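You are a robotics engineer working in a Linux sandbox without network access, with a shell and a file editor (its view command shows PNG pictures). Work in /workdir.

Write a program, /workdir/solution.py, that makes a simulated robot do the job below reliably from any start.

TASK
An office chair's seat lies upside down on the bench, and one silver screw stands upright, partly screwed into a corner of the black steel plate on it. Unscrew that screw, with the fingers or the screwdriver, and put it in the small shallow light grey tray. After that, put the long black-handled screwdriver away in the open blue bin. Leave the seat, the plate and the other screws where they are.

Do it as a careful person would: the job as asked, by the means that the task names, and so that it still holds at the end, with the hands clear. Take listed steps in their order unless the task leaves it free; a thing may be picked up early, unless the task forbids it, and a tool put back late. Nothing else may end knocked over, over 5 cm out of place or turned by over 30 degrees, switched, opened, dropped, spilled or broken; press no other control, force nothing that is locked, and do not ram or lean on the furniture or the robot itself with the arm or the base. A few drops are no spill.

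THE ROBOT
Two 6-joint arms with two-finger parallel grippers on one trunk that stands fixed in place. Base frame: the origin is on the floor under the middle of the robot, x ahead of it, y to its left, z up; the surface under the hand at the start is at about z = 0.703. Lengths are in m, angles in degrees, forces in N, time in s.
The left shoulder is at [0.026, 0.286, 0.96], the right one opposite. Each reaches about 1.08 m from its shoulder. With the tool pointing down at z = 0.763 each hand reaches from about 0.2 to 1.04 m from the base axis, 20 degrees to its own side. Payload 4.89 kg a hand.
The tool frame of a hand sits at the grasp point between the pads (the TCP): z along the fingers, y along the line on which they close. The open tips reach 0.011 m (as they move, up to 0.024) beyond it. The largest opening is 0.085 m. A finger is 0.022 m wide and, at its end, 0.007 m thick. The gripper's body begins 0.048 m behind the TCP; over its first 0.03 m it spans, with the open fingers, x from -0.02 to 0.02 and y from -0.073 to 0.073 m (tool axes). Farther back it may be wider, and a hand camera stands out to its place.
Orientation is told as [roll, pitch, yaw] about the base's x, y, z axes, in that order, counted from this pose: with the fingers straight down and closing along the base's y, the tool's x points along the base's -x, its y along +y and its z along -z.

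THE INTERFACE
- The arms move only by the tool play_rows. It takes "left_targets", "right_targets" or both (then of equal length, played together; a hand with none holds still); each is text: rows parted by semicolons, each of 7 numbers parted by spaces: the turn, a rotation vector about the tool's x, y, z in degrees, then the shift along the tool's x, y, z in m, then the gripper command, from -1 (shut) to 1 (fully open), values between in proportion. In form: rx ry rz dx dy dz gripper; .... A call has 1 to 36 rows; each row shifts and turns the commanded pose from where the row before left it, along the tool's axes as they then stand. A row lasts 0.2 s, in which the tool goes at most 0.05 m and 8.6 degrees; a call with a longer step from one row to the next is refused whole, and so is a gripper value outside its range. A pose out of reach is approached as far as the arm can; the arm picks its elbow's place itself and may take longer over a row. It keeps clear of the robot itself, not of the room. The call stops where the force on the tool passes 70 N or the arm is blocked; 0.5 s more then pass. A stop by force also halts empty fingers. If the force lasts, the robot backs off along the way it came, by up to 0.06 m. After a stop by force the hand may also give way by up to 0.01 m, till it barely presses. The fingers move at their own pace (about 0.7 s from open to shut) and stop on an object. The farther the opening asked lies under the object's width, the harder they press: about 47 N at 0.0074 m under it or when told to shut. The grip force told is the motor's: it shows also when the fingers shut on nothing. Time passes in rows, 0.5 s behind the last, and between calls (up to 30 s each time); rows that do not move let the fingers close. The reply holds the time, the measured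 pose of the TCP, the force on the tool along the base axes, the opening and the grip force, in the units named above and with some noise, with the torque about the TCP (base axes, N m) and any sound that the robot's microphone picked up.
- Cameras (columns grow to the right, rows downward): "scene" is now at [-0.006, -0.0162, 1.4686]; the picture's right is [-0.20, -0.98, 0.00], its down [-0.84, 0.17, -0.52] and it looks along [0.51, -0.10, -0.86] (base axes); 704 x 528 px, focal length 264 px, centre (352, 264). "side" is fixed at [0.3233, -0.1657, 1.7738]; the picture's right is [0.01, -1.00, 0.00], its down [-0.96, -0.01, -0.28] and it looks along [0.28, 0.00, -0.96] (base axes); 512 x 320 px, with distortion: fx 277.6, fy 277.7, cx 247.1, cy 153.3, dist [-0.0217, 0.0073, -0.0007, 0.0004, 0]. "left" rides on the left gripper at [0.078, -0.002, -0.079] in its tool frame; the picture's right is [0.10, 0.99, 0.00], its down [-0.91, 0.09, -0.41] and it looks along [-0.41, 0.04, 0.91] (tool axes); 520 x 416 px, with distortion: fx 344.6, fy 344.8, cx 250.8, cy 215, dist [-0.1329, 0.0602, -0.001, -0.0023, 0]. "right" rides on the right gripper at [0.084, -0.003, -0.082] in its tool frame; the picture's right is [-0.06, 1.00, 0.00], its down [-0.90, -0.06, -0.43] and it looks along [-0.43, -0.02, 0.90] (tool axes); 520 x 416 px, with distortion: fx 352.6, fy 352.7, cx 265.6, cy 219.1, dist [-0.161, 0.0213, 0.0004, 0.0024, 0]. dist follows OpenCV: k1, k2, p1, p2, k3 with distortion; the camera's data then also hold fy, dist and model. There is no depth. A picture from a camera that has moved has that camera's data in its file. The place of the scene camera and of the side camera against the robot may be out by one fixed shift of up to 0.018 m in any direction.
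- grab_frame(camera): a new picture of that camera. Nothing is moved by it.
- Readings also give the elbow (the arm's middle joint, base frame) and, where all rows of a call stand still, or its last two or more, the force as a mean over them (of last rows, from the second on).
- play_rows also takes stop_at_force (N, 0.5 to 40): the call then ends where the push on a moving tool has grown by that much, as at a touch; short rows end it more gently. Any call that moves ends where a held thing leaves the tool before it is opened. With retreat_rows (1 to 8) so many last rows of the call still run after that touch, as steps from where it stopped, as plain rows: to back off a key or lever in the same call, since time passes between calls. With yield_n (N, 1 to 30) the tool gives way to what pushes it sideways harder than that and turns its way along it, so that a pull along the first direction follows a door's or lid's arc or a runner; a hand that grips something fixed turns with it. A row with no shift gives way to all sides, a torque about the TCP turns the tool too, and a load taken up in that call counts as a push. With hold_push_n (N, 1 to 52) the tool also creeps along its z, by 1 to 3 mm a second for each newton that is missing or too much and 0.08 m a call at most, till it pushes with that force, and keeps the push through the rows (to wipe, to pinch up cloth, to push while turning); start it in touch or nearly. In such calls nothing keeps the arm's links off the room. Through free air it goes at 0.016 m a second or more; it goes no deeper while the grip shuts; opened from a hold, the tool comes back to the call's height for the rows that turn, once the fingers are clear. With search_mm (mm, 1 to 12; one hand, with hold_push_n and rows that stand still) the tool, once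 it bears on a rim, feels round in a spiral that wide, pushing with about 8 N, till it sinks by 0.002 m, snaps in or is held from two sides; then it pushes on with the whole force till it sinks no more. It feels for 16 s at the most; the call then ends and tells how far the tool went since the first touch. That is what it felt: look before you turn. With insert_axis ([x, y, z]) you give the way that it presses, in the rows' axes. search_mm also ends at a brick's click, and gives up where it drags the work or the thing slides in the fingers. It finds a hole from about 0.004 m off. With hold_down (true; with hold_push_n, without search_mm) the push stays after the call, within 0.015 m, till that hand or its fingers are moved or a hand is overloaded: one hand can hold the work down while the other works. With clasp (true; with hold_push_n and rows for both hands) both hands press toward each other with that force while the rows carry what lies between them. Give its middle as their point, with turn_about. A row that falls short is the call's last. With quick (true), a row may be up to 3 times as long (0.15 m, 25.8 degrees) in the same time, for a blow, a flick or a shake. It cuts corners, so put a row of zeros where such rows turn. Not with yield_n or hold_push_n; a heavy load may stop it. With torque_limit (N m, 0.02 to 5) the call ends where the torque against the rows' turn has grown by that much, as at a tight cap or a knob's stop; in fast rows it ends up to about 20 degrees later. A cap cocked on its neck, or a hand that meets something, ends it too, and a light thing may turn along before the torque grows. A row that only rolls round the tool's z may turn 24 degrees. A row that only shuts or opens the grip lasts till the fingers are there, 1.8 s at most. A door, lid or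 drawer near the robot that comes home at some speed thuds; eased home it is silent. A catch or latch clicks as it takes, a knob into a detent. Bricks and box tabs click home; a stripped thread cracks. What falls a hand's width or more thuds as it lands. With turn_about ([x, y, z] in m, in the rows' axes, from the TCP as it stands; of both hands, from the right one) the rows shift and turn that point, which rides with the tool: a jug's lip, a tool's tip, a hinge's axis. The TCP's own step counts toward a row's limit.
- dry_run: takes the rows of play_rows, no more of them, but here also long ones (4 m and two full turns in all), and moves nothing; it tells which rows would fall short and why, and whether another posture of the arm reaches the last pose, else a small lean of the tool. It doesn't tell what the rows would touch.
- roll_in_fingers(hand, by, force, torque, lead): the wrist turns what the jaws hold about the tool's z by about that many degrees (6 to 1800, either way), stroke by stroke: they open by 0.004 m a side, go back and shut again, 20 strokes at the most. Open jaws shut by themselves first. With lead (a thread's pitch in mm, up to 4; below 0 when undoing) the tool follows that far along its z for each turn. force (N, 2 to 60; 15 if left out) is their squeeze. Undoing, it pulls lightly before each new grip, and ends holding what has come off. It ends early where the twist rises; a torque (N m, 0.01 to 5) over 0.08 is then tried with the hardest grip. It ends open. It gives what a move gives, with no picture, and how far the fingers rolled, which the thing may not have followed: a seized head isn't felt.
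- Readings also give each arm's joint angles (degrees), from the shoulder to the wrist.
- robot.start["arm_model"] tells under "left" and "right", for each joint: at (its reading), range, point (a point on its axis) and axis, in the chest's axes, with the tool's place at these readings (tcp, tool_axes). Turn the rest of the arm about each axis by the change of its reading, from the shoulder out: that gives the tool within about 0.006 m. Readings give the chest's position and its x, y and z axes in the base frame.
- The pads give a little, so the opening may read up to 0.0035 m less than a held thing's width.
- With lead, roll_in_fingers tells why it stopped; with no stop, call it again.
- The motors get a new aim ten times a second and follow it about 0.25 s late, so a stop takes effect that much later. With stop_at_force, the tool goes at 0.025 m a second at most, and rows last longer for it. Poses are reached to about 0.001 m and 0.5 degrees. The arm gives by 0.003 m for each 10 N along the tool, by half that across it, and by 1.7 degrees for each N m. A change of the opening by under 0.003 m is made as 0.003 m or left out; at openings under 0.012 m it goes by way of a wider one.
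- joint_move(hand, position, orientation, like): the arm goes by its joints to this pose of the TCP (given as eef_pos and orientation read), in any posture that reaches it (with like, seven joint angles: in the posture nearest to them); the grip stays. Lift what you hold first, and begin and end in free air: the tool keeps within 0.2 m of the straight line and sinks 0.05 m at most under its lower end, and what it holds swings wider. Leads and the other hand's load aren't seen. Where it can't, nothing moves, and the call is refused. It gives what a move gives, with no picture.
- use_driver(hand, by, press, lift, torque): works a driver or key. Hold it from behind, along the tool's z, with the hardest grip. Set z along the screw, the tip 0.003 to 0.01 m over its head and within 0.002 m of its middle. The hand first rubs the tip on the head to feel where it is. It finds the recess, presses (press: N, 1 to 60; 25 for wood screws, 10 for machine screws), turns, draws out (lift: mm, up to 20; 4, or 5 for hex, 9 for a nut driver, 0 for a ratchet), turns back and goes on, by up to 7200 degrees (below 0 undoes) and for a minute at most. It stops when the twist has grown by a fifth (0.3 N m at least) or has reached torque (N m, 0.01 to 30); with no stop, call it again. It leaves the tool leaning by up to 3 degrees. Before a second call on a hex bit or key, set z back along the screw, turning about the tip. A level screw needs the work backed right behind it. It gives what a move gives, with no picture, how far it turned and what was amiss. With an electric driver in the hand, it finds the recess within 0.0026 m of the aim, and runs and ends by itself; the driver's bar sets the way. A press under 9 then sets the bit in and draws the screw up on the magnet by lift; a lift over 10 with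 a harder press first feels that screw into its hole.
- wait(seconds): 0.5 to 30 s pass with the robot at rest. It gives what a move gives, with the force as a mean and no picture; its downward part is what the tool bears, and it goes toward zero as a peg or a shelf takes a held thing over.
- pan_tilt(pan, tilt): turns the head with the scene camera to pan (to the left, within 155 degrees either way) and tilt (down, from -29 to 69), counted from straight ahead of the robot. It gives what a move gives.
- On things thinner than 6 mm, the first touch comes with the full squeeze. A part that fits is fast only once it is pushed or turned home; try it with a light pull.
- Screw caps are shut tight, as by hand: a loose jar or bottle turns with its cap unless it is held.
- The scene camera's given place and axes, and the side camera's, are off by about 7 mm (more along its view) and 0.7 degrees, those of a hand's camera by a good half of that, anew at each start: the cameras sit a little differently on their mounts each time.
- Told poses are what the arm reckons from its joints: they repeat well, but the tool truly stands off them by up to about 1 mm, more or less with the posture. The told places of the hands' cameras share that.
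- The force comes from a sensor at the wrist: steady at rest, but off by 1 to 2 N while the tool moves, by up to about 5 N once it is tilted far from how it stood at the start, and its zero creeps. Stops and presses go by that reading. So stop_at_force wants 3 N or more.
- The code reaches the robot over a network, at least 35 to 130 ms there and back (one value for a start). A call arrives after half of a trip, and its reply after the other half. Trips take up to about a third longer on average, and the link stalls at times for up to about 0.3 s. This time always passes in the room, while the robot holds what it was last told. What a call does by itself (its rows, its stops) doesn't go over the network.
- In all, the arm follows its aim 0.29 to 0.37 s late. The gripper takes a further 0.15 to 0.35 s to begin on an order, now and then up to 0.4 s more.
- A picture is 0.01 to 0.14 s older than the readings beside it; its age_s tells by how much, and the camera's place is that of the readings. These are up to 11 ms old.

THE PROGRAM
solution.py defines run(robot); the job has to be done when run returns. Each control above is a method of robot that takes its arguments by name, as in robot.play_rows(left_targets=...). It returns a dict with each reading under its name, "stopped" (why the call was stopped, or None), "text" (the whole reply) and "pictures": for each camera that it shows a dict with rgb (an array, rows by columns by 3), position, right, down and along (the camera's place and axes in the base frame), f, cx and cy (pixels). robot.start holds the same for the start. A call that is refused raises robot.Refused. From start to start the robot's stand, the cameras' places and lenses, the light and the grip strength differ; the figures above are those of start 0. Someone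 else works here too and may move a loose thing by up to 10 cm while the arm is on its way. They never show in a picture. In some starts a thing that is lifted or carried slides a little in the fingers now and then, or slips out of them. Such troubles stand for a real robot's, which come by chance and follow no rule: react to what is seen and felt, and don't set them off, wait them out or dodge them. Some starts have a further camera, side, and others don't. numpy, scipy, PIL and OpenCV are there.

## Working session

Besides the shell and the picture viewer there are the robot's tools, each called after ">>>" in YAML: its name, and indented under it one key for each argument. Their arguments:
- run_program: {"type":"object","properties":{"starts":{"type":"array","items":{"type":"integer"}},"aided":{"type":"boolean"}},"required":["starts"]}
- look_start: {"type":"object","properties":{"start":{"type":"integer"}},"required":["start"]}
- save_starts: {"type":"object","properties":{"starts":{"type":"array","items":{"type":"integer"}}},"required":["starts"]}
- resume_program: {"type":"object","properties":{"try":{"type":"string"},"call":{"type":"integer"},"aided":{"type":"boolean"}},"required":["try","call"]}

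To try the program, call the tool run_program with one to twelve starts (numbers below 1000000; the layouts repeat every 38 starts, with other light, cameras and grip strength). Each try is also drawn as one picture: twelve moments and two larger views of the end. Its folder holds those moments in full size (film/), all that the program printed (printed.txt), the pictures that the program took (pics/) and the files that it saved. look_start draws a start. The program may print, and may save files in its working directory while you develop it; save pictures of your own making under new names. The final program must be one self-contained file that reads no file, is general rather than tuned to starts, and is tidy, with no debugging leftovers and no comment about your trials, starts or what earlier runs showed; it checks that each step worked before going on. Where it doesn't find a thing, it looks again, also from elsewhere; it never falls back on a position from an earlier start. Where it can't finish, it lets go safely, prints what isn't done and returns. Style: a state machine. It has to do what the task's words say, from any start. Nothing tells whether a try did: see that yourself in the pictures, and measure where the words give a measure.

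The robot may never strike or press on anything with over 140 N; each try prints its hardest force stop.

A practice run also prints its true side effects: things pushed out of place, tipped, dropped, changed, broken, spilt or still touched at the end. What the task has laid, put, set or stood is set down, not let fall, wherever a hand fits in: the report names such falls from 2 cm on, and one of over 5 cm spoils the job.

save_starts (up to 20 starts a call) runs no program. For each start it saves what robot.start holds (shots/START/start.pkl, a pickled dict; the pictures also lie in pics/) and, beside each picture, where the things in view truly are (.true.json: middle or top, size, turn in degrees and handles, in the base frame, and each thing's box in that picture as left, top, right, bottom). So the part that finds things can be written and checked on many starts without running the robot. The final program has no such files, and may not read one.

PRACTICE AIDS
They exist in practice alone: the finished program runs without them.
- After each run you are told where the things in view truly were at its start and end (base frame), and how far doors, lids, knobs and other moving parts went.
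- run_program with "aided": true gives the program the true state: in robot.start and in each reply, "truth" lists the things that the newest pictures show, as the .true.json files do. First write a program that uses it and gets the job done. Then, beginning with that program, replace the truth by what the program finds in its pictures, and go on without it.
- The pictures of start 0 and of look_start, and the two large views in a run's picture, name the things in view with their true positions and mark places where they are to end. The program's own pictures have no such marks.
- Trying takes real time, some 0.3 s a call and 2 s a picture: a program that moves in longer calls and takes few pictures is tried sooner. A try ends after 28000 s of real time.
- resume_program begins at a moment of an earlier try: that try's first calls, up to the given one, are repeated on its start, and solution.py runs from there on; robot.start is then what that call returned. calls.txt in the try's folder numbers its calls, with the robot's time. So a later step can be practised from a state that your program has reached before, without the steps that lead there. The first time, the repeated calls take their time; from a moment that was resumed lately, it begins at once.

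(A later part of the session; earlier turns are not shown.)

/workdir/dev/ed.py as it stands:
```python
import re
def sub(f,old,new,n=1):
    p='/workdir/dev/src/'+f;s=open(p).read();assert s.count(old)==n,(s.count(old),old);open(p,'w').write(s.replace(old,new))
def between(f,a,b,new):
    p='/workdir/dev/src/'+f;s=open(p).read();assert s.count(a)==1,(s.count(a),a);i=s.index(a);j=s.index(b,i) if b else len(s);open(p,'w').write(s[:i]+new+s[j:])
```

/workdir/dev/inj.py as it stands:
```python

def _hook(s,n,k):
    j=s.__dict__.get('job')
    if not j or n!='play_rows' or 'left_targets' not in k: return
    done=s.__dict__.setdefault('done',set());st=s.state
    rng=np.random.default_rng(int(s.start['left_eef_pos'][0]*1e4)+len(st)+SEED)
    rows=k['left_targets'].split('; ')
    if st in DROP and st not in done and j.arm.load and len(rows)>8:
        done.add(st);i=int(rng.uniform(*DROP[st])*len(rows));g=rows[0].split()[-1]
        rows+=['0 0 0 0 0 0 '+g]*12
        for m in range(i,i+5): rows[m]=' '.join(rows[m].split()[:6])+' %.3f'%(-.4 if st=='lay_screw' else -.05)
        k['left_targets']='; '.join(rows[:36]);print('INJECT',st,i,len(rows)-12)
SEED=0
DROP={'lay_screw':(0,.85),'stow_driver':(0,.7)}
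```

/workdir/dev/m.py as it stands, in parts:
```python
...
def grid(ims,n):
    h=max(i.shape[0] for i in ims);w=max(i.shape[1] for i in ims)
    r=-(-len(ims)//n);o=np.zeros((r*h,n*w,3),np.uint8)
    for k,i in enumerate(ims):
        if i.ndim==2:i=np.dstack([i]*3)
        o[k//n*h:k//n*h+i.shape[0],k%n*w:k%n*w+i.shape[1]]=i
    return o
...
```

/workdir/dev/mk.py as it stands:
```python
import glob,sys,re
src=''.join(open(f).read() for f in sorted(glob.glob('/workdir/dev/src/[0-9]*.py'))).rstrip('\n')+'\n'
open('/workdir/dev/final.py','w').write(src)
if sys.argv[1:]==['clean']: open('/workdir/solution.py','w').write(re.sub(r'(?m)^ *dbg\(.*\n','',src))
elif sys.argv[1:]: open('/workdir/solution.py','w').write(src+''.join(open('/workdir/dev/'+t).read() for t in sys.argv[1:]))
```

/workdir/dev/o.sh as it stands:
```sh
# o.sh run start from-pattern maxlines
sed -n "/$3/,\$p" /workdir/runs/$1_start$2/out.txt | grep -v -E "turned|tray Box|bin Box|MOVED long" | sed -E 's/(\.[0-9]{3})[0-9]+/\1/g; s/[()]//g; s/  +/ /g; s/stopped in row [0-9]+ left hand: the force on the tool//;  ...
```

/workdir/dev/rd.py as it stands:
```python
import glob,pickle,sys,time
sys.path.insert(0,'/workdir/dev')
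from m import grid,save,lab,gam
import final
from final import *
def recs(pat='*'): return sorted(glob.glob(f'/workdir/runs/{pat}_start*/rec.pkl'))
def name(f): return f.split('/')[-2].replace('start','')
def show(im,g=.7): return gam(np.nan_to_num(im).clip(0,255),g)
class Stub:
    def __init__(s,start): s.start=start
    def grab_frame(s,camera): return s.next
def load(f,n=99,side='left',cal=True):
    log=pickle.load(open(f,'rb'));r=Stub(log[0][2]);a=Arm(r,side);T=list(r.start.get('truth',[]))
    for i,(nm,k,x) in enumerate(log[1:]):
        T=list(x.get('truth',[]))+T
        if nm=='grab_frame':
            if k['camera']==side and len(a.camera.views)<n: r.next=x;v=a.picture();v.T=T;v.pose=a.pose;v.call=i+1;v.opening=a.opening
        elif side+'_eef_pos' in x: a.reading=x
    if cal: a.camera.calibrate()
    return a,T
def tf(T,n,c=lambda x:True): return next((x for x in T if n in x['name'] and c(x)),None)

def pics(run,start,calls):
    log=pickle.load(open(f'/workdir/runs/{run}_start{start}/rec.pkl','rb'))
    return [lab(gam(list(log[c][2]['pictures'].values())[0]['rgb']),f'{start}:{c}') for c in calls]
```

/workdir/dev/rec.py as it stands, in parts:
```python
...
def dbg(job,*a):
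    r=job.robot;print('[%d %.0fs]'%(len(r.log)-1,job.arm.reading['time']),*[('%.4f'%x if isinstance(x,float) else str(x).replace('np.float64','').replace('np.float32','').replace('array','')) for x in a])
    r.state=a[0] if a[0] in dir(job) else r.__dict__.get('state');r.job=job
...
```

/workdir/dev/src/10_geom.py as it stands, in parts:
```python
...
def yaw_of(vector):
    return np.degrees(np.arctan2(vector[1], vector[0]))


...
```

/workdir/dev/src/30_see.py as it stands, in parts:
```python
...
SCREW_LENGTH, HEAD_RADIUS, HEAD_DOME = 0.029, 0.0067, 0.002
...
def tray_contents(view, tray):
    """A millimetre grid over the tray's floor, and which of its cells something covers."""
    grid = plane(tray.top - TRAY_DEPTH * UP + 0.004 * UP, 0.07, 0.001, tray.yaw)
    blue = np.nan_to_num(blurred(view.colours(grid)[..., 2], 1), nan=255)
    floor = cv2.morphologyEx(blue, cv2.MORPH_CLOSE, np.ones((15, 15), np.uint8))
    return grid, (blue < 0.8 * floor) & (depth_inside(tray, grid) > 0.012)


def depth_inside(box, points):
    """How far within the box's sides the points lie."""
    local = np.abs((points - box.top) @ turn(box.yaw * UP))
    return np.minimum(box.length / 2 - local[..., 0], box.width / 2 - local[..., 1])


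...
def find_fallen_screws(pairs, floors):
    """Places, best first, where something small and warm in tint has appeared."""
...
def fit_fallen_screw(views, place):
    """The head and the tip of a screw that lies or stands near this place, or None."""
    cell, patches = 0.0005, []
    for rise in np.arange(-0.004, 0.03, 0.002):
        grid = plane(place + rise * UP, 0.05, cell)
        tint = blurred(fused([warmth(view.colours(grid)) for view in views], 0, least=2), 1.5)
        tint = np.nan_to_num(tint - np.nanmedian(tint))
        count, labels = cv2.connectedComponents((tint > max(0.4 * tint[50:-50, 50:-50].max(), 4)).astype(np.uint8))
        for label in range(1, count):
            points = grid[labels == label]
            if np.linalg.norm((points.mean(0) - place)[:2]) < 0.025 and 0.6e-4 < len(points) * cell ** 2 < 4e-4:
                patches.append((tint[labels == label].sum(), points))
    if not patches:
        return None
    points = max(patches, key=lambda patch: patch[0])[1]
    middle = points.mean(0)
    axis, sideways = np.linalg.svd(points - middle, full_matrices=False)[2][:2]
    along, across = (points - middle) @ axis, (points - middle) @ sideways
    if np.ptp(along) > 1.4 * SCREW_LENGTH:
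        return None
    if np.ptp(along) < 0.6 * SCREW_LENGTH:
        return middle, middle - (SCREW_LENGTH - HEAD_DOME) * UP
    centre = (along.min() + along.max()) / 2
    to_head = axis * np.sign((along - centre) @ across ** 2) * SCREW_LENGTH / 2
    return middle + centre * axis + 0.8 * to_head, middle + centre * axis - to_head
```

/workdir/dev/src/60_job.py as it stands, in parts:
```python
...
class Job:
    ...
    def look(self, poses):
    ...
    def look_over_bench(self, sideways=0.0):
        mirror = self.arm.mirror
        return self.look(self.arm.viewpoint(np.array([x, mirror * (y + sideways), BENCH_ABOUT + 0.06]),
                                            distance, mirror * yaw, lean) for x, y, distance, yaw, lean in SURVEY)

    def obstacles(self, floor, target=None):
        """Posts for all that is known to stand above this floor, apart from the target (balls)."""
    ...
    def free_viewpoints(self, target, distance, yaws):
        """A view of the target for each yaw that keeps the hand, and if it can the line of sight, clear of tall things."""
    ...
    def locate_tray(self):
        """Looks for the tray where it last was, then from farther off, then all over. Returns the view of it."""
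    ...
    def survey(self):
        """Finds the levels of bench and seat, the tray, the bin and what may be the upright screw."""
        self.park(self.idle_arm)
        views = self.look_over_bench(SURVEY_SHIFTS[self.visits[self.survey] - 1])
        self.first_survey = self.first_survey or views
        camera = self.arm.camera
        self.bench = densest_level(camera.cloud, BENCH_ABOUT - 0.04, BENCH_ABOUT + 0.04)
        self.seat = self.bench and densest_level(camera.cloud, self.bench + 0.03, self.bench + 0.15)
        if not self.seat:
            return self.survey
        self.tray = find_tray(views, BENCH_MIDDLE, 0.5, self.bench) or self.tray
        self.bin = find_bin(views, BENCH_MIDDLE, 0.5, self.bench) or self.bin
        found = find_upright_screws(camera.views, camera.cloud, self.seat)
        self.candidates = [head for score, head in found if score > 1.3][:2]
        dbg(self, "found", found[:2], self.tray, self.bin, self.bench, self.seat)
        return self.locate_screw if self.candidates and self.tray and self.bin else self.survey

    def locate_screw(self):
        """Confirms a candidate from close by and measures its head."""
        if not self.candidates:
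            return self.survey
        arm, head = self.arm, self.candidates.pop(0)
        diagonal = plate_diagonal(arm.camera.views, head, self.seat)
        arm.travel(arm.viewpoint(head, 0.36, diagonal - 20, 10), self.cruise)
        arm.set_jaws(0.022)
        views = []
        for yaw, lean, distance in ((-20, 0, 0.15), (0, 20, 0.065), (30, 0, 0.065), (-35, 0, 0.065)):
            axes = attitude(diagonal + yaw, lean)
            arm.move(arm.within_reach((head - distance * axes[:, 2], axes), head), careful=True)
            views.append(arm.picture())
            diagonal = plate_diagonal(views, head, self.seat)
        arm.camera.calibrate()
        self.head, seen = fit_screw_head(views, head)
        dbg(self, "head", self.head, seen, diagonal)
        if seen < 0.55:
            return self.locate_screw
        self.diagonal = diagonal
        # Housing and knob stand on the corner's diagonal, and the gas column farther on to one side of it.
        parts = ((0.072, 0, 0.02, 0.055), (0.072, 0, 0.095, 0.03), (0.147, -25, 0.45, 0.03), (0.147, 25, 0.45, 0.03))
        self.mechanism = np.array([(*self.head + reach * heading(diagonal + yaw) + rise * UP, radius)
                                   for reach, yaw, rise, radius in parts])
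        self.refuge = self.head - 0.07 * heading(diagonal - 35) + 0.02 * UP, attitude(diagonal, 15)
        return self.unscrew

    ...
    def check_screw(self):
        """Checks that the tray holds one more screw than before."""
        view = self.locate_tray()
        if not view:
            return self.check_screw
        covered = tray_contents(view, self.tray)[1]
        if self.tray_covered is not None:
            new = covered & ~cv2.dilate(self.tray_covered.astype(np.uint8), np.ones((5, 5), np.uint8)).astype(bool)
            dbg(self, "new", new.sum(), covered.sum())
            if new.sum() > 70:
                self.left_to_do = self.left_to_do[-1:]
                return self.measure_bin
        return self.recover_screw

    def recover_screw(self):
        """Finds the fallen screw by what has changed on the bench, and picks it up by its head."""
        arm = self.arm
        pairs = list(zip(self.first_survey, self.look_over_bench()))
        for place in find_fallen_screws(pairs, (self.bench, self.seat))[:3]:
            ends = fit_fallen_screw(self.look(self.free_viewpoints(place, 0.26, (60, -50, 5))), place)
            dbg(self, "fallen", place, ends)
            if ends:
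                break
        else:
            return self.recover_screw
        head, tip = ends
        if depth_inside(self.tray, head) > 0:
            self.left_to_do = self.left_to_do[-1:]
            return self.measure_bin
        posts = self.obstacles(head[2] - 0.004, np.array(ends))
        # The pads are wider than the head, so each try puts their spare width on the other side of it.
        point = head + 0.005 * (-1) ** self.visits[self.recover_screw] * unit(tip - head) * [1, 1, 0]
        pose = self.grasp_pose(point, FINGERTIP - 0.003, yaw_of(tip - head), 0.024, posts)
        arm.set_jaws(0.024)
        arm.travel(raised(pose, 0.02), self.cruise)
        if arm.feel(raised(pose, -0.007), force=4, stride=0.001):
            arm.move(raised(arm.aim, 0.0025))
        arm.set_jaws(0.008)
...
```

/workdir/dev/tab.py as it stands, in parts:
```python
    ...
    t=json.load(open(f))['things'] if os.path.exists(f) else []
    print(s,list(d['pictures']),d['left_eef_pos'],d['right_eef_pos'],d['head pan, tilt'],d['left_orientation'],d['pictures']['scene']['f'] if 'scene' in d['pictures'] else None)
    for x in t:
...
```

View /workdir/v/a.png

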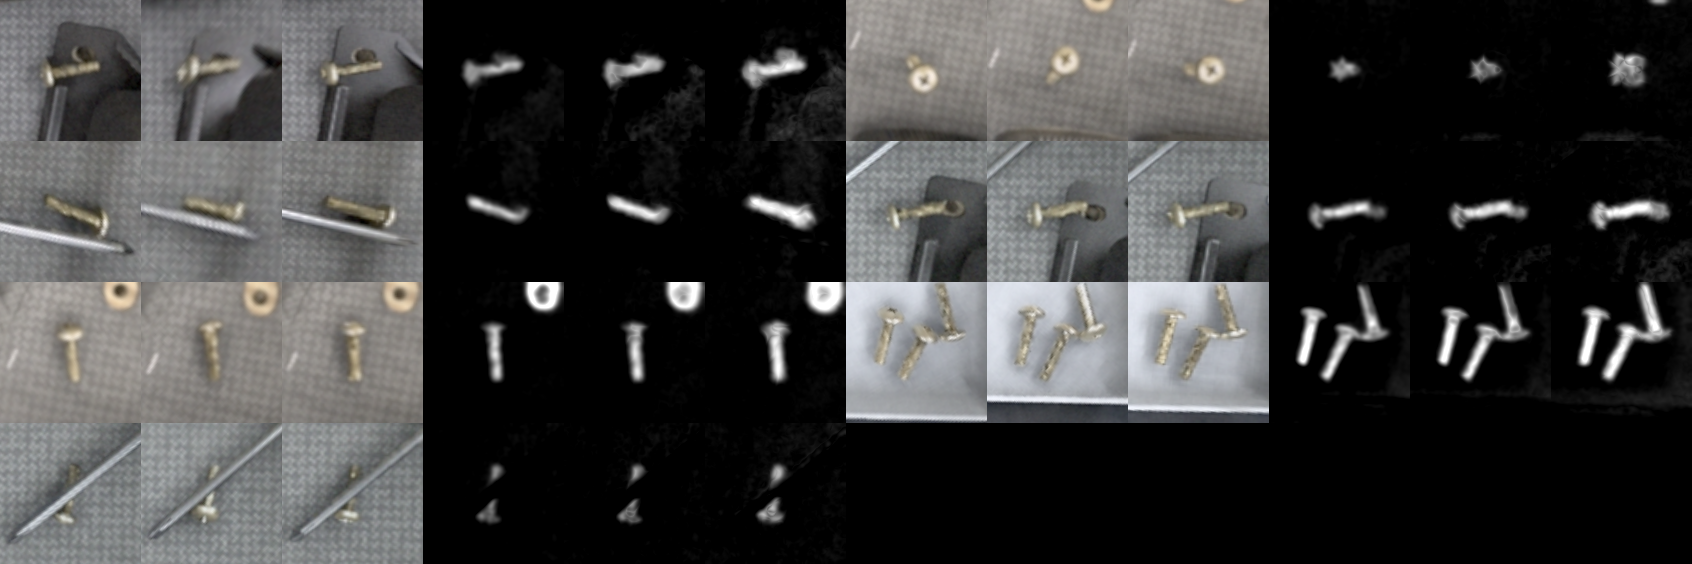

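```bash
cd /workdir/dev; cat > e.py <<'E'
from ed import *
J='60_job.py'
between('30_see.py',"        count, labels = cv2.connectedComponents((tint","    if not patches",'''        warm = (tint > np.clip(0.4 * tint[50:-50, 50:-50].max(), 4, 10)).astype(np.uint8)
        for gap in (1, 17):
            count, labels = cv2.connectedComponents(cv2.dilate(warm, np.ones((gap, gap), np.uint8)))
            for patch in (labels * warm == label for label in range(1, count)):
                size, middle = np.linalg.norm(np.ptp(grid[patch], axis=0)), grid[patch].mean(0)
                if np.linalg.norm((middle - place)[:2]) < 0.025 and 0.4 < size / SCREW_LENGTH < 1.5:
                    patches.append((tint[patch].sum(), grid[patch]))
''')
sub('30_see.py','''    if np.ptp(along) > 1.4 * SCREW_LENGTH:
        return None
''','')
sub(J,'''        return self.locate_screw if self.candidates and self.tray and self.bin else self.survey
''','''        return self.note_tray if self.candidates and self.tray and self.bin else self.survey

    def note_tray(self):
        """Notes what the tray holds before the screw is added."""
        view = self.locate_tray()
        if not view:
            return self.survey
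        self.tray_covered = tray_contents(view, self.tray)[1]
        return self.locate_screw
''')
sub(J,'''        if not self.candidates:
            return self.survey
''','''        if not self.candidates:
            return self.recover_screw if self.visits[self.recover_screw] else self.survey
''')
between(J,"        if self.tray_covered is not None:","        posts = self.obstacles(head[2]",'''        new = covered & ~cv2.dilate(self.tray_covered.astype(np.uint8), np.ones((5, 5), np.uint8)).astype(bool)
        dbg(self, "new", new.sum(), covered.sum(), self.tray_covered.sum())
        if new.sum() < 70 or covered.sum() < self.tray_covered.sum() + 30:
            return self.recover_screw
        self.left_to_do = self.left_to_do[-1:]
        return self.measure_bin

    def recover_screw(self):
        """Finds the fallen screw by what has changed on the bench, and picks it up by its head."""
        arm = self.arm
        places = find_fallen_screws(list(zip(self.first_survey, self.look_over_bench())), (self.bench, self.seat))
        outside = [place for place in places if depth_inside(self.tray, place) < 0]
        for place in outside[:3]:
            ends = fit_fallen_screw(self.look(self.free_viewpoints(place, 0.26, (60, -50, 5))), place)
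            dbg(self, "fallen", place, ends)
            if ends:
                break
        else:
            if len(outside) < len(places):
                self.left_to_do = self.left_to_do[-1:]
                return self.measure_bin
            # With nothing changed, the screw may have fallen back into its hole.
            self.candidates = [self.head]
            return self.locate_screw
        head, tip = ends
''')
E
python e.py; sed -i 's/^SEED=0/SEED=1/; s/^DROP=.*/DROP={"lay_screw":(.35,.7),"stow_driver":(.3,.6)}/' inj.py; python mk.py inj.py rec.py; cat > t1.py <<'E'
from rd import *
for n,V,place,t in pickle.load(open('fs.pkl','rb')):
    e=fit_fallen_screw(V,place);print(n,e and (np.mean(e,0)-t['centre'],round(yaw_of(e[0]-e[1]))),t['tilt'])
E
python t1.py
```

```text
014_164 (array([ 0.0006, -0.0011,  0.0014]), 169) 88
014_165 (array([ 0.0007, -0.0006, -0.0011]), 0) 0
014_166 (array([-0.0002, -0.0015,  0.0013]), 16) 80
014_183 (array([ 0.0046, -0.0002,  0.0011]), 173) 88
015_165 (array([0.0004, 0.0009, 0.0023]), -93) 81
015_167 (array([-0.0159, -0.0065, -0.    ]), -77) 81
015_183 (array([-0.0008, -0.0011,  0.0018]), 100) 81
```

>>> run_program:
  starts: [168,176,180,189]
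  aided: true

```text
start 168: the program ran to its end; ended at 541 s after 286 calls; force stops 0; side effects: mechanism was pushed out of place; screw was dropped, not set down; picture: runs/016_start168/film.png
truly, at the start (base frame, m): long cross-head screwdriver middle [0.841, 0.158, 0.791], turned -158.0 degrees; blue parts bin middle [0.451, -0.062, 0.769], turned -71.0 degrees; mobile phone middle [0.547, 0.3, 0.708], turned -144.0 degrees; tilt tension knob middle [0.876, 0.281, 0.862], turned to 0.0 degrees (shut 0.0, open 720.0); castor wheel middle [0.678, -0.318, 0.745], turned to -0.0 degrees (shut 0.0, open 360.0); machine screw middle [0.704, -0.137, 0.712], turned -14.0 degrees; machine screw middle [0.709, -0.084, 0.712], turned -132.0 degrees; chair castor middle [0.684, -0.298, 0.727], turned -24.0 degrees; machine screw middle [0.849, 0.215, 0.788], turned -68.0 degrees
truly, at the end (base frame, m): long cross-head screwdriver middle [0.595, 0.028, 0.787], turned -3.0 degrees; blue parts bin middle [0.45, -0.062, 0.769], turned -71.0 degrees; seat height lever middle [1.054, 0.013, 0.823], turned to -0.0 degrees (shut 0.0, open 9.0); gas lift middle [0.969, 0.203, 0.912], turned -81.0 degrees; tilt tension knob middle [0.889, 0.165, 0.862], turned to 0.0 degrees (shut 0.0, open 720.0); tilt housing middle [0.929, 0.184, 0.809], turned to -0.0 degrees (shut 0.0, open 10.0); gas lift outer tube middle [0.969, 0.203, 1.094], slid to -0.0 (shut 0.0, open 0.1); chair tilt mechanism middle [0.947, 0.193, 0.798], turned -65.0 degrees; chair seat middle [0.931, 0.302, 0.746], turned -68.0 degrees; machine screw middle [0.753, -0.089, 0.712], turned 166.0 degrees; machine screw middle [0.737, -0.08, 0.712], turned -28.0 degrees; flat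 washer middle [0.906, -0.239, 0.704], turned 29.0 degrees; machine screw middle [0.741, -0.138, 0.712], turned -12.0 degrees; screw tray middle [0.728, -0.11, 0.714], turned -73.0 degrees; castor wheel middle [0.981, -0.326, 0.806], turned to 0.0 degrees (shut 0.0, open 360.0); machine screw middle [0.88, 0.373, 0.783], turned 102.0 degrees
truly, parts that move: tilt tension knob turns from 0 (shut) to 720 (open) degrees: 0 at the start, 0 to 0 on the way, 0 at the end; castor wheel turns from 0 (shut) to 360 (open) degrees: -0 at the start, -0 to -0 on the way, 0 at the end; gas lift outer tube slides from 0 (shut) to 100 (open) mm: -0 at the start, -0 to -0 on the way, -0 at the end; tilt housing turns from 0 (shut) to 10 (open) degrees: -0 at the start, -0 to -0 on the way, -0 at the end; seat height lever turns from 0 (shut) to 9 (open) degrees: -0 at the start, -0 to -0 on the way, -0 at the end; castor wheel turns from 0 (shut) to 360 (open) degrees: -0 at the start, -0 to -0 on the way, -0 at the end; castor wheel turns from 0 (shut) to 360 (open) degrees: -0 at the start, -0 to -0 on the way, -0 at the end; castor wheel turns from 0 (shut) to 360 (open) degrees: 0.1 at the start, 0.1 to 0.1 on the way, 0.1 at the end
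Not done: put the screwdriver in the bin

start 176: the program ran to its end; ended at 840 s after 430 calls; force stops 0; side effects: screw was dropped, not set down; picture: runs/016_start176/film.png
truly, at the start (base frame, m): long cross-head screwdriver middle [0.929, -0.033, 0.782], turned -16.0 degrees; blue parts bin middle [0.468, -0.119, 0.752], turned -108.0 degrees; mobile phone middle [0.649, 0.125, 0.698], turned -168.0 degrees; tilt tension knob middle [0.962, 0.105, 0.853], turned to 0.0 degrees (shut 0.0, open 720.0); gas lift outer tube middle [1.048, 0.122, 1.085], slid to -0.0 (shut 0.0, open 0.1)
truly, at the end (base frame, m): long cross-head screwdriver middle [0.417, -0.059, 0.711], turned -77.0 degrees; blue parts bin middle [0.42, -0.059, 0.752], turned -106.0 degrees; scrubbing brush middle [0.546, -0.673, 0.736], turned -105.0 degrees; machine screw middle [0.708, -0.262, 0.703], turned -38.0 degrees; machine screw middle [0.734, -0.215, 0.703], turned -155.0 degrees; sponge middle [0.59, -0.513, 0.71]; screw tray middle [0.74, -0.248, 0.705], turned -97.0 degrees
truly, parts that move: tilt tension knob turns from 0 (shut) to 720 (open) degrees: 0 at the start, 0 to 0 on the way, 0 at the end; gas lift outer tube slides from 0 (shut) to 100 (open) mm: -0 at the start, -0 to -0 on the way, -0 at the end; tilt housing turns from 0 (shut) to 10 (open) degrees: -0 at the start, -0 to -0 on the way, -0 at the end; seat height lever turns from 0 (shut) to 9 (open) degrees: -0 at the start, -0 to -0 on the way, -0 at the end; castor wheel turns from 0 (shut) to 360 (open) degrees: -0 at the start, -0 to -0 on the way, -0 at the end; castor wheel turns from 0 (shut) to 360 (open) degrees: -0 at the start, -0 to -0 on the way, -0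 at the end; castor wheel turns from 0 (shut) to 360 (open) degrees: 0.1 at the start, 0.1 to 0.1 on the way, 0.1 at the end; castor wheel turns from 0 (shut) to 360 (open) degrees: 0.1 at the start, 0.1 to 0.1 on the way, 0.1 at the end
The job is done.

start 180: the program ran to its end; ended at 901 s after 443 calls; force stops 0; side effects: driver was dropped, not set down; screw was dropped, not set down; long cross-head screwdriver was let fall 17 cm into its place; picture: runs/016_start180/film.png
truly, at the start (base frame, m): long cross-head screwdriver middle [0.855, 0.137, 0.792], turned -180.0 degrees; blue parts bin middle [0.437, -0.039, 0.764], turned -99.0 degrees; mobile phone middle [0.553, 0.232, 0.709], turned 3.0 degrees; tilt tension knob middle [0.899, 0.254, 0.863], turned to 0.0 degrees (shut 0.0, open 720.0); castor wheel middle [0.664, -0.332, 0.746], turned to -0.0 degrees (shut 0.0, open 360.0)
truly, at the end (base frame, m): long cross-head screwdriver middle [0.752, 0.066, 0.777], turned 66.0 degrees; blue parts bin middle [0.437, -0.039, 0.764], turned -99.0 degrees; castor wheel middle [0.664, -0.332, 0.746], turned to -0.0 degrees (shut 0.0, open 360.0); chair castor middle [0.671, -0.312, 0.728], turned -27.0 degrees; scrubbing brush middle [0.556, -0.608, 0.746], turned -77.0 degrees; castor wheel middle [0.664, -0.334, 0.713], turned to 0.1 degrees (shut 0.0, open 360.0); sponge middle [0.66, -0.432, 0.721]; machine screw middle [0.698, -0.166, 0.713], turned -11.0 degrees; castor wheel middle [0.645, -0.798, 0.808], turned to 0.0 degrees (shut 0.0, open 360.0)
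truly, parts that move: tilt tension knob turns from 0 (shut) to 720 (open) degrees: 0 at the start, 0 to 0 on the way, 0 at the end; castor wheel turns from 0 (shut) to 360 (open) degrees: -0 at the start, -0 to -0 on the way, 0 at the end; gas lift outer tube slides from 0 (shut) to 100 (open) mm: -0 at the start, -0 to -0 on the way, -0 at the end; tilt housing turns from 0 (shut) to 10 (open) degrees: -0 at the start, -0 to -0 on the way, -0 at the end; seat height lever turns from 0 (shut) to 9 (open) degrees: -0 at the start, -0 to -0 on the way, -0 at the end; castor wheel turns from 0 (shut) to 360 (open) degrees: -0 at the start, -0 to -0 on the way, -0 at the end; castor wheel turns from 0 (shut) to 360 (open) degrees: -0 at the start, -0 to -0 on the way, -0 at the end; castor wheel turns from 0 (shut) to 360 (open) degrees: 0 at the start, 0 to 0 on the way, 0 at the end
Not done: put the screwdriver in the bin

start 189: the program ran to its end; ended at 310 s after 165 calls; force stops 0; side effects: screw was dropped, not set down; picture: runs/016_start189/film.png
truly, at the start (base frame, m): long cross-head screwdriver middle [0.895, 0.045, 0.781], turned 172.0 degrees; blue parts bin middle [0.459, -0.108, 0.76], turned -77.0 degrees; mobile phone middle [0.616, 0.18, 0.697], turned 6.0 degrees
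truly, at the end (base frame, m): long cross-head screwdriver middle [0.461, -0.078, 0.71], turned -171.0 degrees; blue parts bin middle [0.461, -0.108, 0.76], turned -77.0 degrees; machine screw middle [0.717, -0.219, 0.702], turned -121.0 degrees; machine screw middle [0.706, -0.239, 0.702], turned -28.0 degrees; machine screw middle [0.724, -0.188, 0.702], turned -145.0 degrees; screw tray middle [0.735, -0.218, 0.704], turned -87.0 degrees; machine screw middle [0.754, -0.2, 0.702], turned 10.0 degrees; machine screw middle [0.742, -0.248, 0.702], turned -25.0 degrees; castor wheel middle [0.648, -0.409, 0.735], turned to -0.0 degrees (shut 0.0, open 360.0); scrubbing brush middle [0.513, -0.69, 0.735], turned -122.0 degrees; chair castor middle [0.657, -0.39, 0.717], turned -33.0 degrees; castor wheel middle [0.648, -0.411, 0.702], turned to 0.1 degrees (shut 0.0, open 360.0); sponge middle [0.544, -0.478, 0.709]
truly, parts that move: gas lift outer tube slides from 0 (shut) to 100 (open) mm: -0 at the start, -0 to -0 on the way, -0 at the end; tilt tension knob turns from 0 (shut) to 720 (open) degrees: 0 at the start, 0 to 0 on the way, 0 at the end; tilt housing turns from 0 (shut) to 10 (open) degrees: -0 at the start, -0 to -0 on the way, -0 at the end; seat height lever turns from 0 (shut) to 9 (open) degrees: -0 at the start, -0 to -0 on the way, -0 at the end; castor wheel turns from 0 (shut) to 360 (open) degrees: -0 at the start, -0 to -0 on the way, -0 at the end; castor wheel turns from 0 (shut) to 360 (open) degrees: -0 at the start, -0 to -0 on the way, -0 at the end; castor wheel turns from 0 (shut) to 360 (open) degrees: 0.1 at the start, 0.1 to 0.1 on the way, 0.1 at the end; castor wheel turns from 0 (shut) to 360 (open) degrees: 0.1 at the start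, 0.1 to 0.1 on the way, 0.1 at the end
The job is done.
```

```bash
cd /workdir/dev; cat > mv.py <<'E'
from rd import *
for f in recs(sys.argv[1]):
    log=pickle.load(open(f,'rb'));last={}
    for i,(n,k,x) in enumerate(log):
        if 'left_eef_pos' in x: r=x
        for t in x.get('truth',[]):
            if t['name'] in('screw tray','blue parts bin','tilt tension knob','chair seat'):
                j,o=last.get(t['name'],(i,t['centre']));last[t['name']]=i,t['centre']
                if np.linalg.norm(np.subtract(o,t['centre']))>.0025: print(name(f),t['name'],j,'->',i,np.subtract(t['centre'],o).round(3),r['left_eef_pos'],r['left_orientation'])
E
python mv.py '01[0-6]'; for s in 168 176 180; do ./o.sh 016 $s "INJECT stow" 24 150| grep -v -E "\] [a-z_]+$|HEARD|SLIP|in bin"; done
```

```text
016_168 tilt tension knob 140 -> 145 [0.019 0.006 0.   ] [0.9813, 0.4207, 0.9766] [-24.3, 26.3, 60.7]
016_168 tilt tension knob 146 -> 147 [-0.037 -0.141  0.   ] [0.8532, 0.218, 1.0906] [-0.1, -20.3, 33.8]
016_168 tilt tension knob 191 -> 192 [0.026 0.014 0.   ] [0.9205, 0.1565, 1.0399] [-17.8, -10.0, 105.1]
016_168 tilt tension knob 245 -> 246 [0.005 0.005 0.   ] [0.9639, 0.1536, 0.9335] [0.6, -18.6, 32.6]
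016_176 screw tray 279 -> 280 [0.001 0.007 0.   ] [0.7729, -0.1764, 0.7368] [-20.0, -0.1, 0.2]
016_176 blue parts bin 356 -> 370 [-0.037  0.06   0.   ] [0.4546, -0.2481, 1.0067] [0.0, -19.9, 48.6]
016_176 blue parts bin 372 -> 408 [-0.009  0.     0.   ] [0.4886, -0.1854, 1.0164] [0.1, 22.3, -37.3]
INJECT stow_driver 6 17
[144] search [0.270, [1.029, 0.340, 0.790], 34.5, 0.218, [ 0.747, -0.043, 0.716], -71.0, 0.218, [ 0.747, -0.043, 0.716], -71.0, 0.210, [0.456, 0.027, 
[148] driver 0.226 [1.060 0.222 0.790] -153.000
[157] driver 0.244 [ 0.753 -0.032 0.716] 108.500
[166] driver 0.240 [ 0.752 -0.032 0.716] 108.500
[173] driver 0.208 [ 0.566 -0.087 0.716] 25.500
[189] search [0.235, [0.975 , 0.291, 0.790], 60.5, 0.224, [ 0.745, -0.044, 0.716], -69.0, 0.224, [ 0.745, -0.044, 0.716], -69.0, 0.195, [ 0.299, -0.22
[195] driver 0.237 [1.017 0.176 0.790] -176.500
[204] driver 0.241 [ 0.749 -0.042 0.716] -76.000
[213] driver 0.236 [ 0.672 -0.067 0.716] -72.500
[222] driver 0.188 [ 0.394 -0.150 0.716] 116.000
[238] search [0.211, [1.034, 0.217, 0.790], -157.0, 0.207, [ 0.477, -0.130, 0.716], 12.5, 0.202, [ 0.750, -0.045 , 0.716], -73.5, 0.202, [ 0.750, -0.0
[244] driver 0.328 [0.962 0.154 0.790] 29.500

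INJECT stow_driver 8 17
[356] search [0.340, [ 0.608, -0.047, 0.706], -91.0, 0.318, [ 0.605, -0.048 , 0.706], -96.5, 0.314, [ 0.605, -0.047, 0.706], -96.5, 0.246, [ 1.087, -0
[365] driver 0.415 [ 0.597 -0.088 0.706] -101.500
[369] hover 0.312 [0.007 0.029 0. ] 6.500
MOVED blue parts bin [0.466, -0.119, 0.752] [0.429, -0.059, 0.752] 722.7 [0.454, -0.248, 1.006] 370
[377] driver 0.319 [ 0.611 -0.059 0.706] -87.500
[381] hover 0.358 [-0.002 0.011 0. ] -4.500
 stop 382   c 5
[393] driver 0.479 [ 0.610 -0.048 0.706] -89.500
[397] hover 0.473 [-0.001 -0.002 0. ] -2.000
[399] grip 0.019 [-0.000 0.000 -0.000] [-0.3, -15.0, -89.6]
[403] hover [-0.001 0.000 -0. ] -1.065 0.558
MOVED blue parts bin [0.429, -0.059, 0.752] [0.42, -0.059, 0.752] 798.0 [0.488, -0.185, 1.016] 408

INJECT stow_driver 7 17
[216] search [0.301, [1.056, 0.299, 0.791], 27.0, 0.194, [ 0.284, -0.155, 0.717], 85.5, 0.194, [ 0.738, -0.069, 0.717], -73.0, 0.193, [ 0.738, -0.069,
[220] driver 0.253 [1.170 0.378 0.791] -162.000
[229] driver 0.189 [ 0.408 -0.104 0.717] 163.000
[238] driver 0.187 [0.767 0.042 0.717] -176.500
[247] driver 0.237 [ 0.738 -0.067 0.717] -74.000
[263] search [0.294, [0.981, 0.250, 0.791], 26.5, 0.218, [0.274, 0.076, 0.717], -82.0, 0.194, [0.575, 0.299 , 0.717], -91.0, 0.192, [ 0.736, -0.068, 0
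[269] driver 0.264 [1.056 0.303 0.791] 22.000
[278] driver 0.219 [ 0.275 -0.003 0.717] -80.500
[287] driver 0.184 [0.595 0.266 0.717] 88.000
[296] driver 0.135 [ 0.659 -0.099 0.717] -66.500
[312] search [0.225, [ 0.281, -0.032, 0.717], -82.5, 0.206, [0.858, 0.208, 0.791], 112.5, 0.193, [ 0.738, -0.070, 0.717], -74.0, 0.193, [ 0.738, -0.07
[321] driver 0.211 [ 0.278 -0.096 0.717] 84.500
```

```bash
cd /workdir/dev && wc -l src/*.py && cat src/00_head.py src/10_geom.py src/20_cam.py
```

```text
   21 src/00_head.py
   71 src/10_geom.py
  160 src/20_cam.py
  251 src/30_see.py
  125 src/40_arm.py
   57 src/50_plan.py
  461 src/60_job.py
 1146 total
"""Unscrews the upright screw from a chair seat's plate, lays it in the tray and stows the screwdriver in the bin.

Everything is located with the hand cameras, whose mounts are calibrated on the way from matching picture features.
Lengths are in m, angles in degrees and forces in N. A pose is a pair (position, rotation matrix) in the base frame.
"""
import contextlib
import itertools
from collections import Counter, namedtuple

import cv2
import numpy as np
from scipy.optimize import least_squares
from scipy.spatial import cKDTree
from scipy.spatial.transform import Rotation

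UP = np.array([0.0, 0.0, 1.0])
FINGERS_DOWN = np.diag([-1.0, 1.0, -1.0])
FULL_OPENING = 0.085
FINGERTIP = 0.024
CAMERA_ABOUT = np.array([0.08, 0.0, -0.08])


# ---------------------------------------------------------------- geometry

def unit(vectors):
    return vectors / np.maximum(np.linalg.norm(vectors, axis=-1, keepdims=True), 1e-12)


def turn(vector):
    return Rotation.from_rotvec(vector, degrees=True).as_matrix()


def turn_between(start, end):
    return Rotation.from_matrix(start.T @ end).as_rotvec(degrees=True)


def heading(yaw):
    yaw = np.radians(yaw)
    return np.stack([np.cos(yaw), np.sin(yaw), np.zeros_like(yaw)], axis=-1)


def yaw_of(vector):
    return np.degrees(np.arctan2(vector[1], vector[0]))


def nearest_half_turn(yaw, to=0.0):
    return (yaw - to + 90) % 180 - 90 + to


def attitude(yaw, lean=0.0, roll=0.0):
    """Tool axes with the camera looking along yaw; lean swings the fingertips ahead, roll to the left."""
    return turn([0, 0, yaw]) @ turn([0, -lean, 0]) @ turn([roll, 0, 0]) @ FINGERS_DOWN


def tilt(axes):
    return np.degrees(np.arccos(min(1, -axes[2, 2])))


def raised(pose, height):
    return pose[0] + height * UP, pose[1]


def plane(centre, half, cell, yaw=0.0):
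    """A level square grid of points; its columns run along yaw and its rows to the left of that."""
    steps = np.arange(-round(half / cell), round(half / cell) + 1) * cell
    return centre + steps[None, :, None] * heading(yaw) + steps[:, None, None] * heading(yaw + 90)


def placed(balls, pose):
    """Balls (x, y, z, radius) given in a pose's own frame, moved into the frame that the pose is given in."""
    return np.c_[balls[:, :3] @ pose[1].T + pose[0], balls[:, 3]]


def finger_balls(opening, side):
    """One finger and its linkage as balls in the tool frame."""
    swing = np.arccos((opening / 2 - 0.0057) / 0.0575)
    pivot = np.array([0.0132, -0.077]) + 0.0575 * np.array([np.cos(swing), np.sin(swing)])
    knuckle = np.array([0.0306, -0.083]) + 0.0317 * np.array([np.cos(swing - 0.99), np.sin(swing - 0.99)])
    half = [(0.009, y, z, 0.0065) for y, z in np.linspace(knuckle, pivot + [0.018, -0.0065], 4)]
    half += [(0.008, opening / 2 + 0.004, pivot[1] + rise, 0.004) for rise in (0.005, 0.023, 0.041)]
    half += [(0.012, 0.0132, -0.07, 0.008)]
    return np.vstack([np.array(half) * [front, side, 1, 1] for front in (-1, 1)])


def hand_balls(opening):
    """The fingers, the gripper's body and its camera as balls in the tool frame."""
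    camera = [(0.084 + 0.0091 * a - 0.0041 * c, 0.01 * b, -0.093 + 0.0041 * a + 0.0091 * c, 0.006)
              for a, b, c in itertools.product((-1, 1), repeat=3)]
    body = [(0, 0, -0.10, 0.04), (0, 0, -0.14, 0.042), (0, 0, -0.18, 0.045), (0.06, 0, -0.115, 0.008),
            (-0.045, 0, -0.12, 0.015)]
    return np.vstack([finger_balls(opening, -1), finger_balls(opening, 1), camera, body])


# ---------------------------------------------------------------- cameras

class View:
    """One hand-camera picture. Pixels that the hand or its load hide hold NaN."""

    def __init__(self, camera, picture, screens):
        self.camera = camera
        self.told_origin = np.array(picture["position"], float)
        self.told_axes = np.array([picture["right"], picture["down"], picture["along"]], float)
        self.lens = np.array([[picture["f"], 0, picture["cx"]],
                              [0, picture.get("fy", picture["f"]), picture["cy"]], [0, 0, 1]], float)
        self.distortion = np.array(picture.get("dist", np.zeros(5)), float)
        self.rgb = np.array(picture["rgb"], np.float32)
        grey = (16 * np.sqrt(brightness(self.rgb))).astype(np.uint8)
        visible = np.ones(grey.shape, np.uint8)
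        for balls in screens:
            shell = balls[:, None, :3] + (balls[:, None, 3:] + 0.003) * np.r_[np.eye(3), -np.eye(3)]
            cv2.fillConvexPoly(visible, cv2.convexHull(self.pixels(shell).reshape(-1, 2).astype(np.int32)), 0)
        self.rgb[visible == 0] = np.nan
        sift = cv2.SIFT_create(1200, contrastThreshold=0.012)
        spots, self.descriptors = sift.detectAndCompute(grey, cv2.erode(visible, np.ones((25, 25), np.uint8)))
        self.sights = np.zeros((0, 3))
        if spots:
            flat = cv2.undistortPoints(np.array([[spot.pt] for spot in spots]), self.lens, self.distortion)[:, 0]
            self.sights = unit(np.c_[flat, np.ones(len(flat))])

    @property
    def origin(self):
        return self.told_origin + self.camera.mount[:3] @ self.told_axes

    def pixels(self, points):
        local = (points - self.origin) @ (turn(self.camera.mount[3:]) @ self.told_axes).T
        x, y = np.moveaxis(local[..., :2] / np.maximum(local[..., 2:], 0.005), -1, 0)
        k1, k2, p1, p2, k3 = self.distortion
        r2 = np.minimum(x * x + y * y, 2.0)
        radial = 1 + r2 * (k1 + r2 * (k2 + r2 * k3)) + np.clip(2 * p1 * y + 2 * p2 * x, -0.05, 0.05)
        return np.stack([x * radial + p2 * r2, y * radial + p1 * r2], -1) * self.lens.diagonal()[:2] + self.lens[:2, 2]

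    def colours(self, points):
        """What the picture shows at a 2-D array of points."""
        return cv2.remap(self.rgb, self.pixels(points).astype(np.float32), None, cv2.INTER_LINEAR,
                         borderMode=cv2.BORDER_CONSTANT, borderValue=[np.nan] * 3)


class Camera:
    """A hand camera: its pictures, the correction to its told mount, and the points that it has triangulated."""

    MOUNT_SPREAD = np.array([0.004, 0.004, 0.005, 0.4, 0.4, 0.4])

    def __init__(self):
        self.views = []
        self.matches = []
        self.mount = np.zeros(6)
        self.cloud = np.zeros((0, 3))

    def add(self, picture, screens):
        view = View(self, picture, screens)
        for index, earlier in list(enumerate(self.views))[-8:]:
            if min(len(view.sights), len(earlier.sights)) < 2:
                continue
            for best, second in cv2.BFMatcher().knnMatch(view.descriptors, earlier.descriptors, 2):
                if best.distance < 0.7 * second.distance:
                    self.matches.append([[len(self.views), *view.sights[best.queryIdx]],
                                         [index, *earlier.sights[best.trainIdx]]])
        self.views.append(view)
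        return view

    def crossings(self, matches, mount):
        """For each pair of matched sight lines: how far they miss each other, where they meet, and at what sine."""
        index = matches[..., 0].astype(int)
        axes = np.array([view.told_axes for view in self.views])
        origins = (np.array([view.told_origin for view in self.views]) + mount[:3] @ axes)[index]
        rays = np.einsum("npi,npij->npj", matches[..., 1:], (turn(mount[3:]) @ axes)[index])
        normal, baseline = np.cross(rays[:, 0], rays[:, 1]), origins[:, 1] - origins[:, 0]
        sine = np.linalg.norm(normal, axis=1) + 1e-9
        distance = (np.cross(baseline, rays[:, 1]) * normal).sum(1) / sine ** 2
        return (baseline * normal).sum(1) / sine, origins[:, 0] + distance[:, None] * rays[:, 0], sine * (distance > 0.1)

    def calibrate(self):
        """Corrects the mount so that the sight lines to matched features meet."""
        matches = np.array(self.matches).reshape(-1, 2, 4)
        miss, _, sine = self.crossings(matches, self.mount)
        matches = matches[(np.abs(miss) < 0.015) & (sine > 0.08)]
        if len(matches) < 30:
            return
        pair = (matches[:, 0, 0] * len(self.views) + matches[:, 1, 0]).astype(int)
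        weight = 2 * np.minimum(1, np.sqrt(15 / np.bincount(pair)[pair]))

        def errors(mount, tolerance):
            return np.r_[weight * np.arctan(self.crossings(matches, mount)[0] / tolerance), mount / self.MOUNT_SPREAD]

        for tolerance in (0.004, 0.001):
            self.mount = least_squares(errors, self.mount, x_scale=self.MOUNT_SPREAD, args=(tolerance,)).x
        miss, points, sine = self.crossings(matches, self.mount)
        self.cloud = points[(np.abs(miss) < 0.001) & (sine > 0.2)]


def brightness(rgb):
    return rgb.mean(-1)


def whiteness(rgb):
    return np.sqrt(rgb.min(-1))


def warmth(rgb):
    return (rgb[..., 0] + rgb[..., 1]) / 2 - rgb[..., 2]


def blueness(rgb):
    return rgb[..., 2] - rgb[..., 0]


def fused(layers, share, least=1):
    """The value that ranks at this share among the layers that see each cell; NaN where fewer than least do."""
    ranked = np.sort(layers, axis=0)
    count = np.isfinite(ranked).sum(0)
    value = np.take_along_axis(ranked, (share * np.maximum(count - 1, 0)).astype(int)[None], 0)[0]
    return np.where(count >= least, value, np.nan)


def blurred(image, sigma):
    """Gaussian blur that leaves out unseen cells."""
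    seen = np.isfinite(image).astype(np.float32)
    total, weight = (cv2.GaussianBlur(layer, (0, 0), sigma) for layer in (np.nan_to_num(image), seen))
    return np.where(weight > 0.3, total / np.maximum(weight, 0.3), np.nan)


def fit_outline(views, shade, outline, guess, spread, searches):
    """Moves a model until its outline lies where shade falls off outward in the pictures.

    outline(parameters) gives points and their level outward normals. Returns the parameters, and the share of the
    visible outline that ended on an edge.
    """
    guess, spread = np.array(guess, float), np.array(spread, float)
    parameters = guess
    for search in searches:
        points, normals = outline(parameters)
        steps = np.linspace(-search, search, 33)
        shades = np.array([shade(view.colours(points[:, None] + steps[:, None] * normals[:, None])) for view in views])
        fall = (shades[..., :-2] - shades[..., 2:]) * np.exp(-(steps[1:-1] / search) ** 2)
        seen_by, index = np.nonzero(np.isfinite(fall).all(-1))
        if len(index) < len(points) / 4:
            return parameters, 0.0
        fall = fall[seen_by, index]
        edge = points[index] + steps[1:-1][fall.argmax(1), None] * normals[index]
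        weight = np.clip(fall.max(1) / (np.percentile(fall.max(1), 60) + 1e-9), 0, 1)
        origins = np.array([view.origin for view in views])[seen_by]
        across = unit(np.cross(edge - origins, np.cross(UP, normals[index])))

        def misses(trial):
            return ((outline(trial)[0][index] - edge) * across).sum(1)

        def errors(trial):
            return np.r_[weight * np.arcsinh(misses(trial) * 8 / search), (trial - guess) / spread]

        parameters = least_squares(errors, parameters, x_scale=spread).x
    return parameters, np.mean((np.abs(misses(parameters)) < search / 3) & (weight > 0.3))
```

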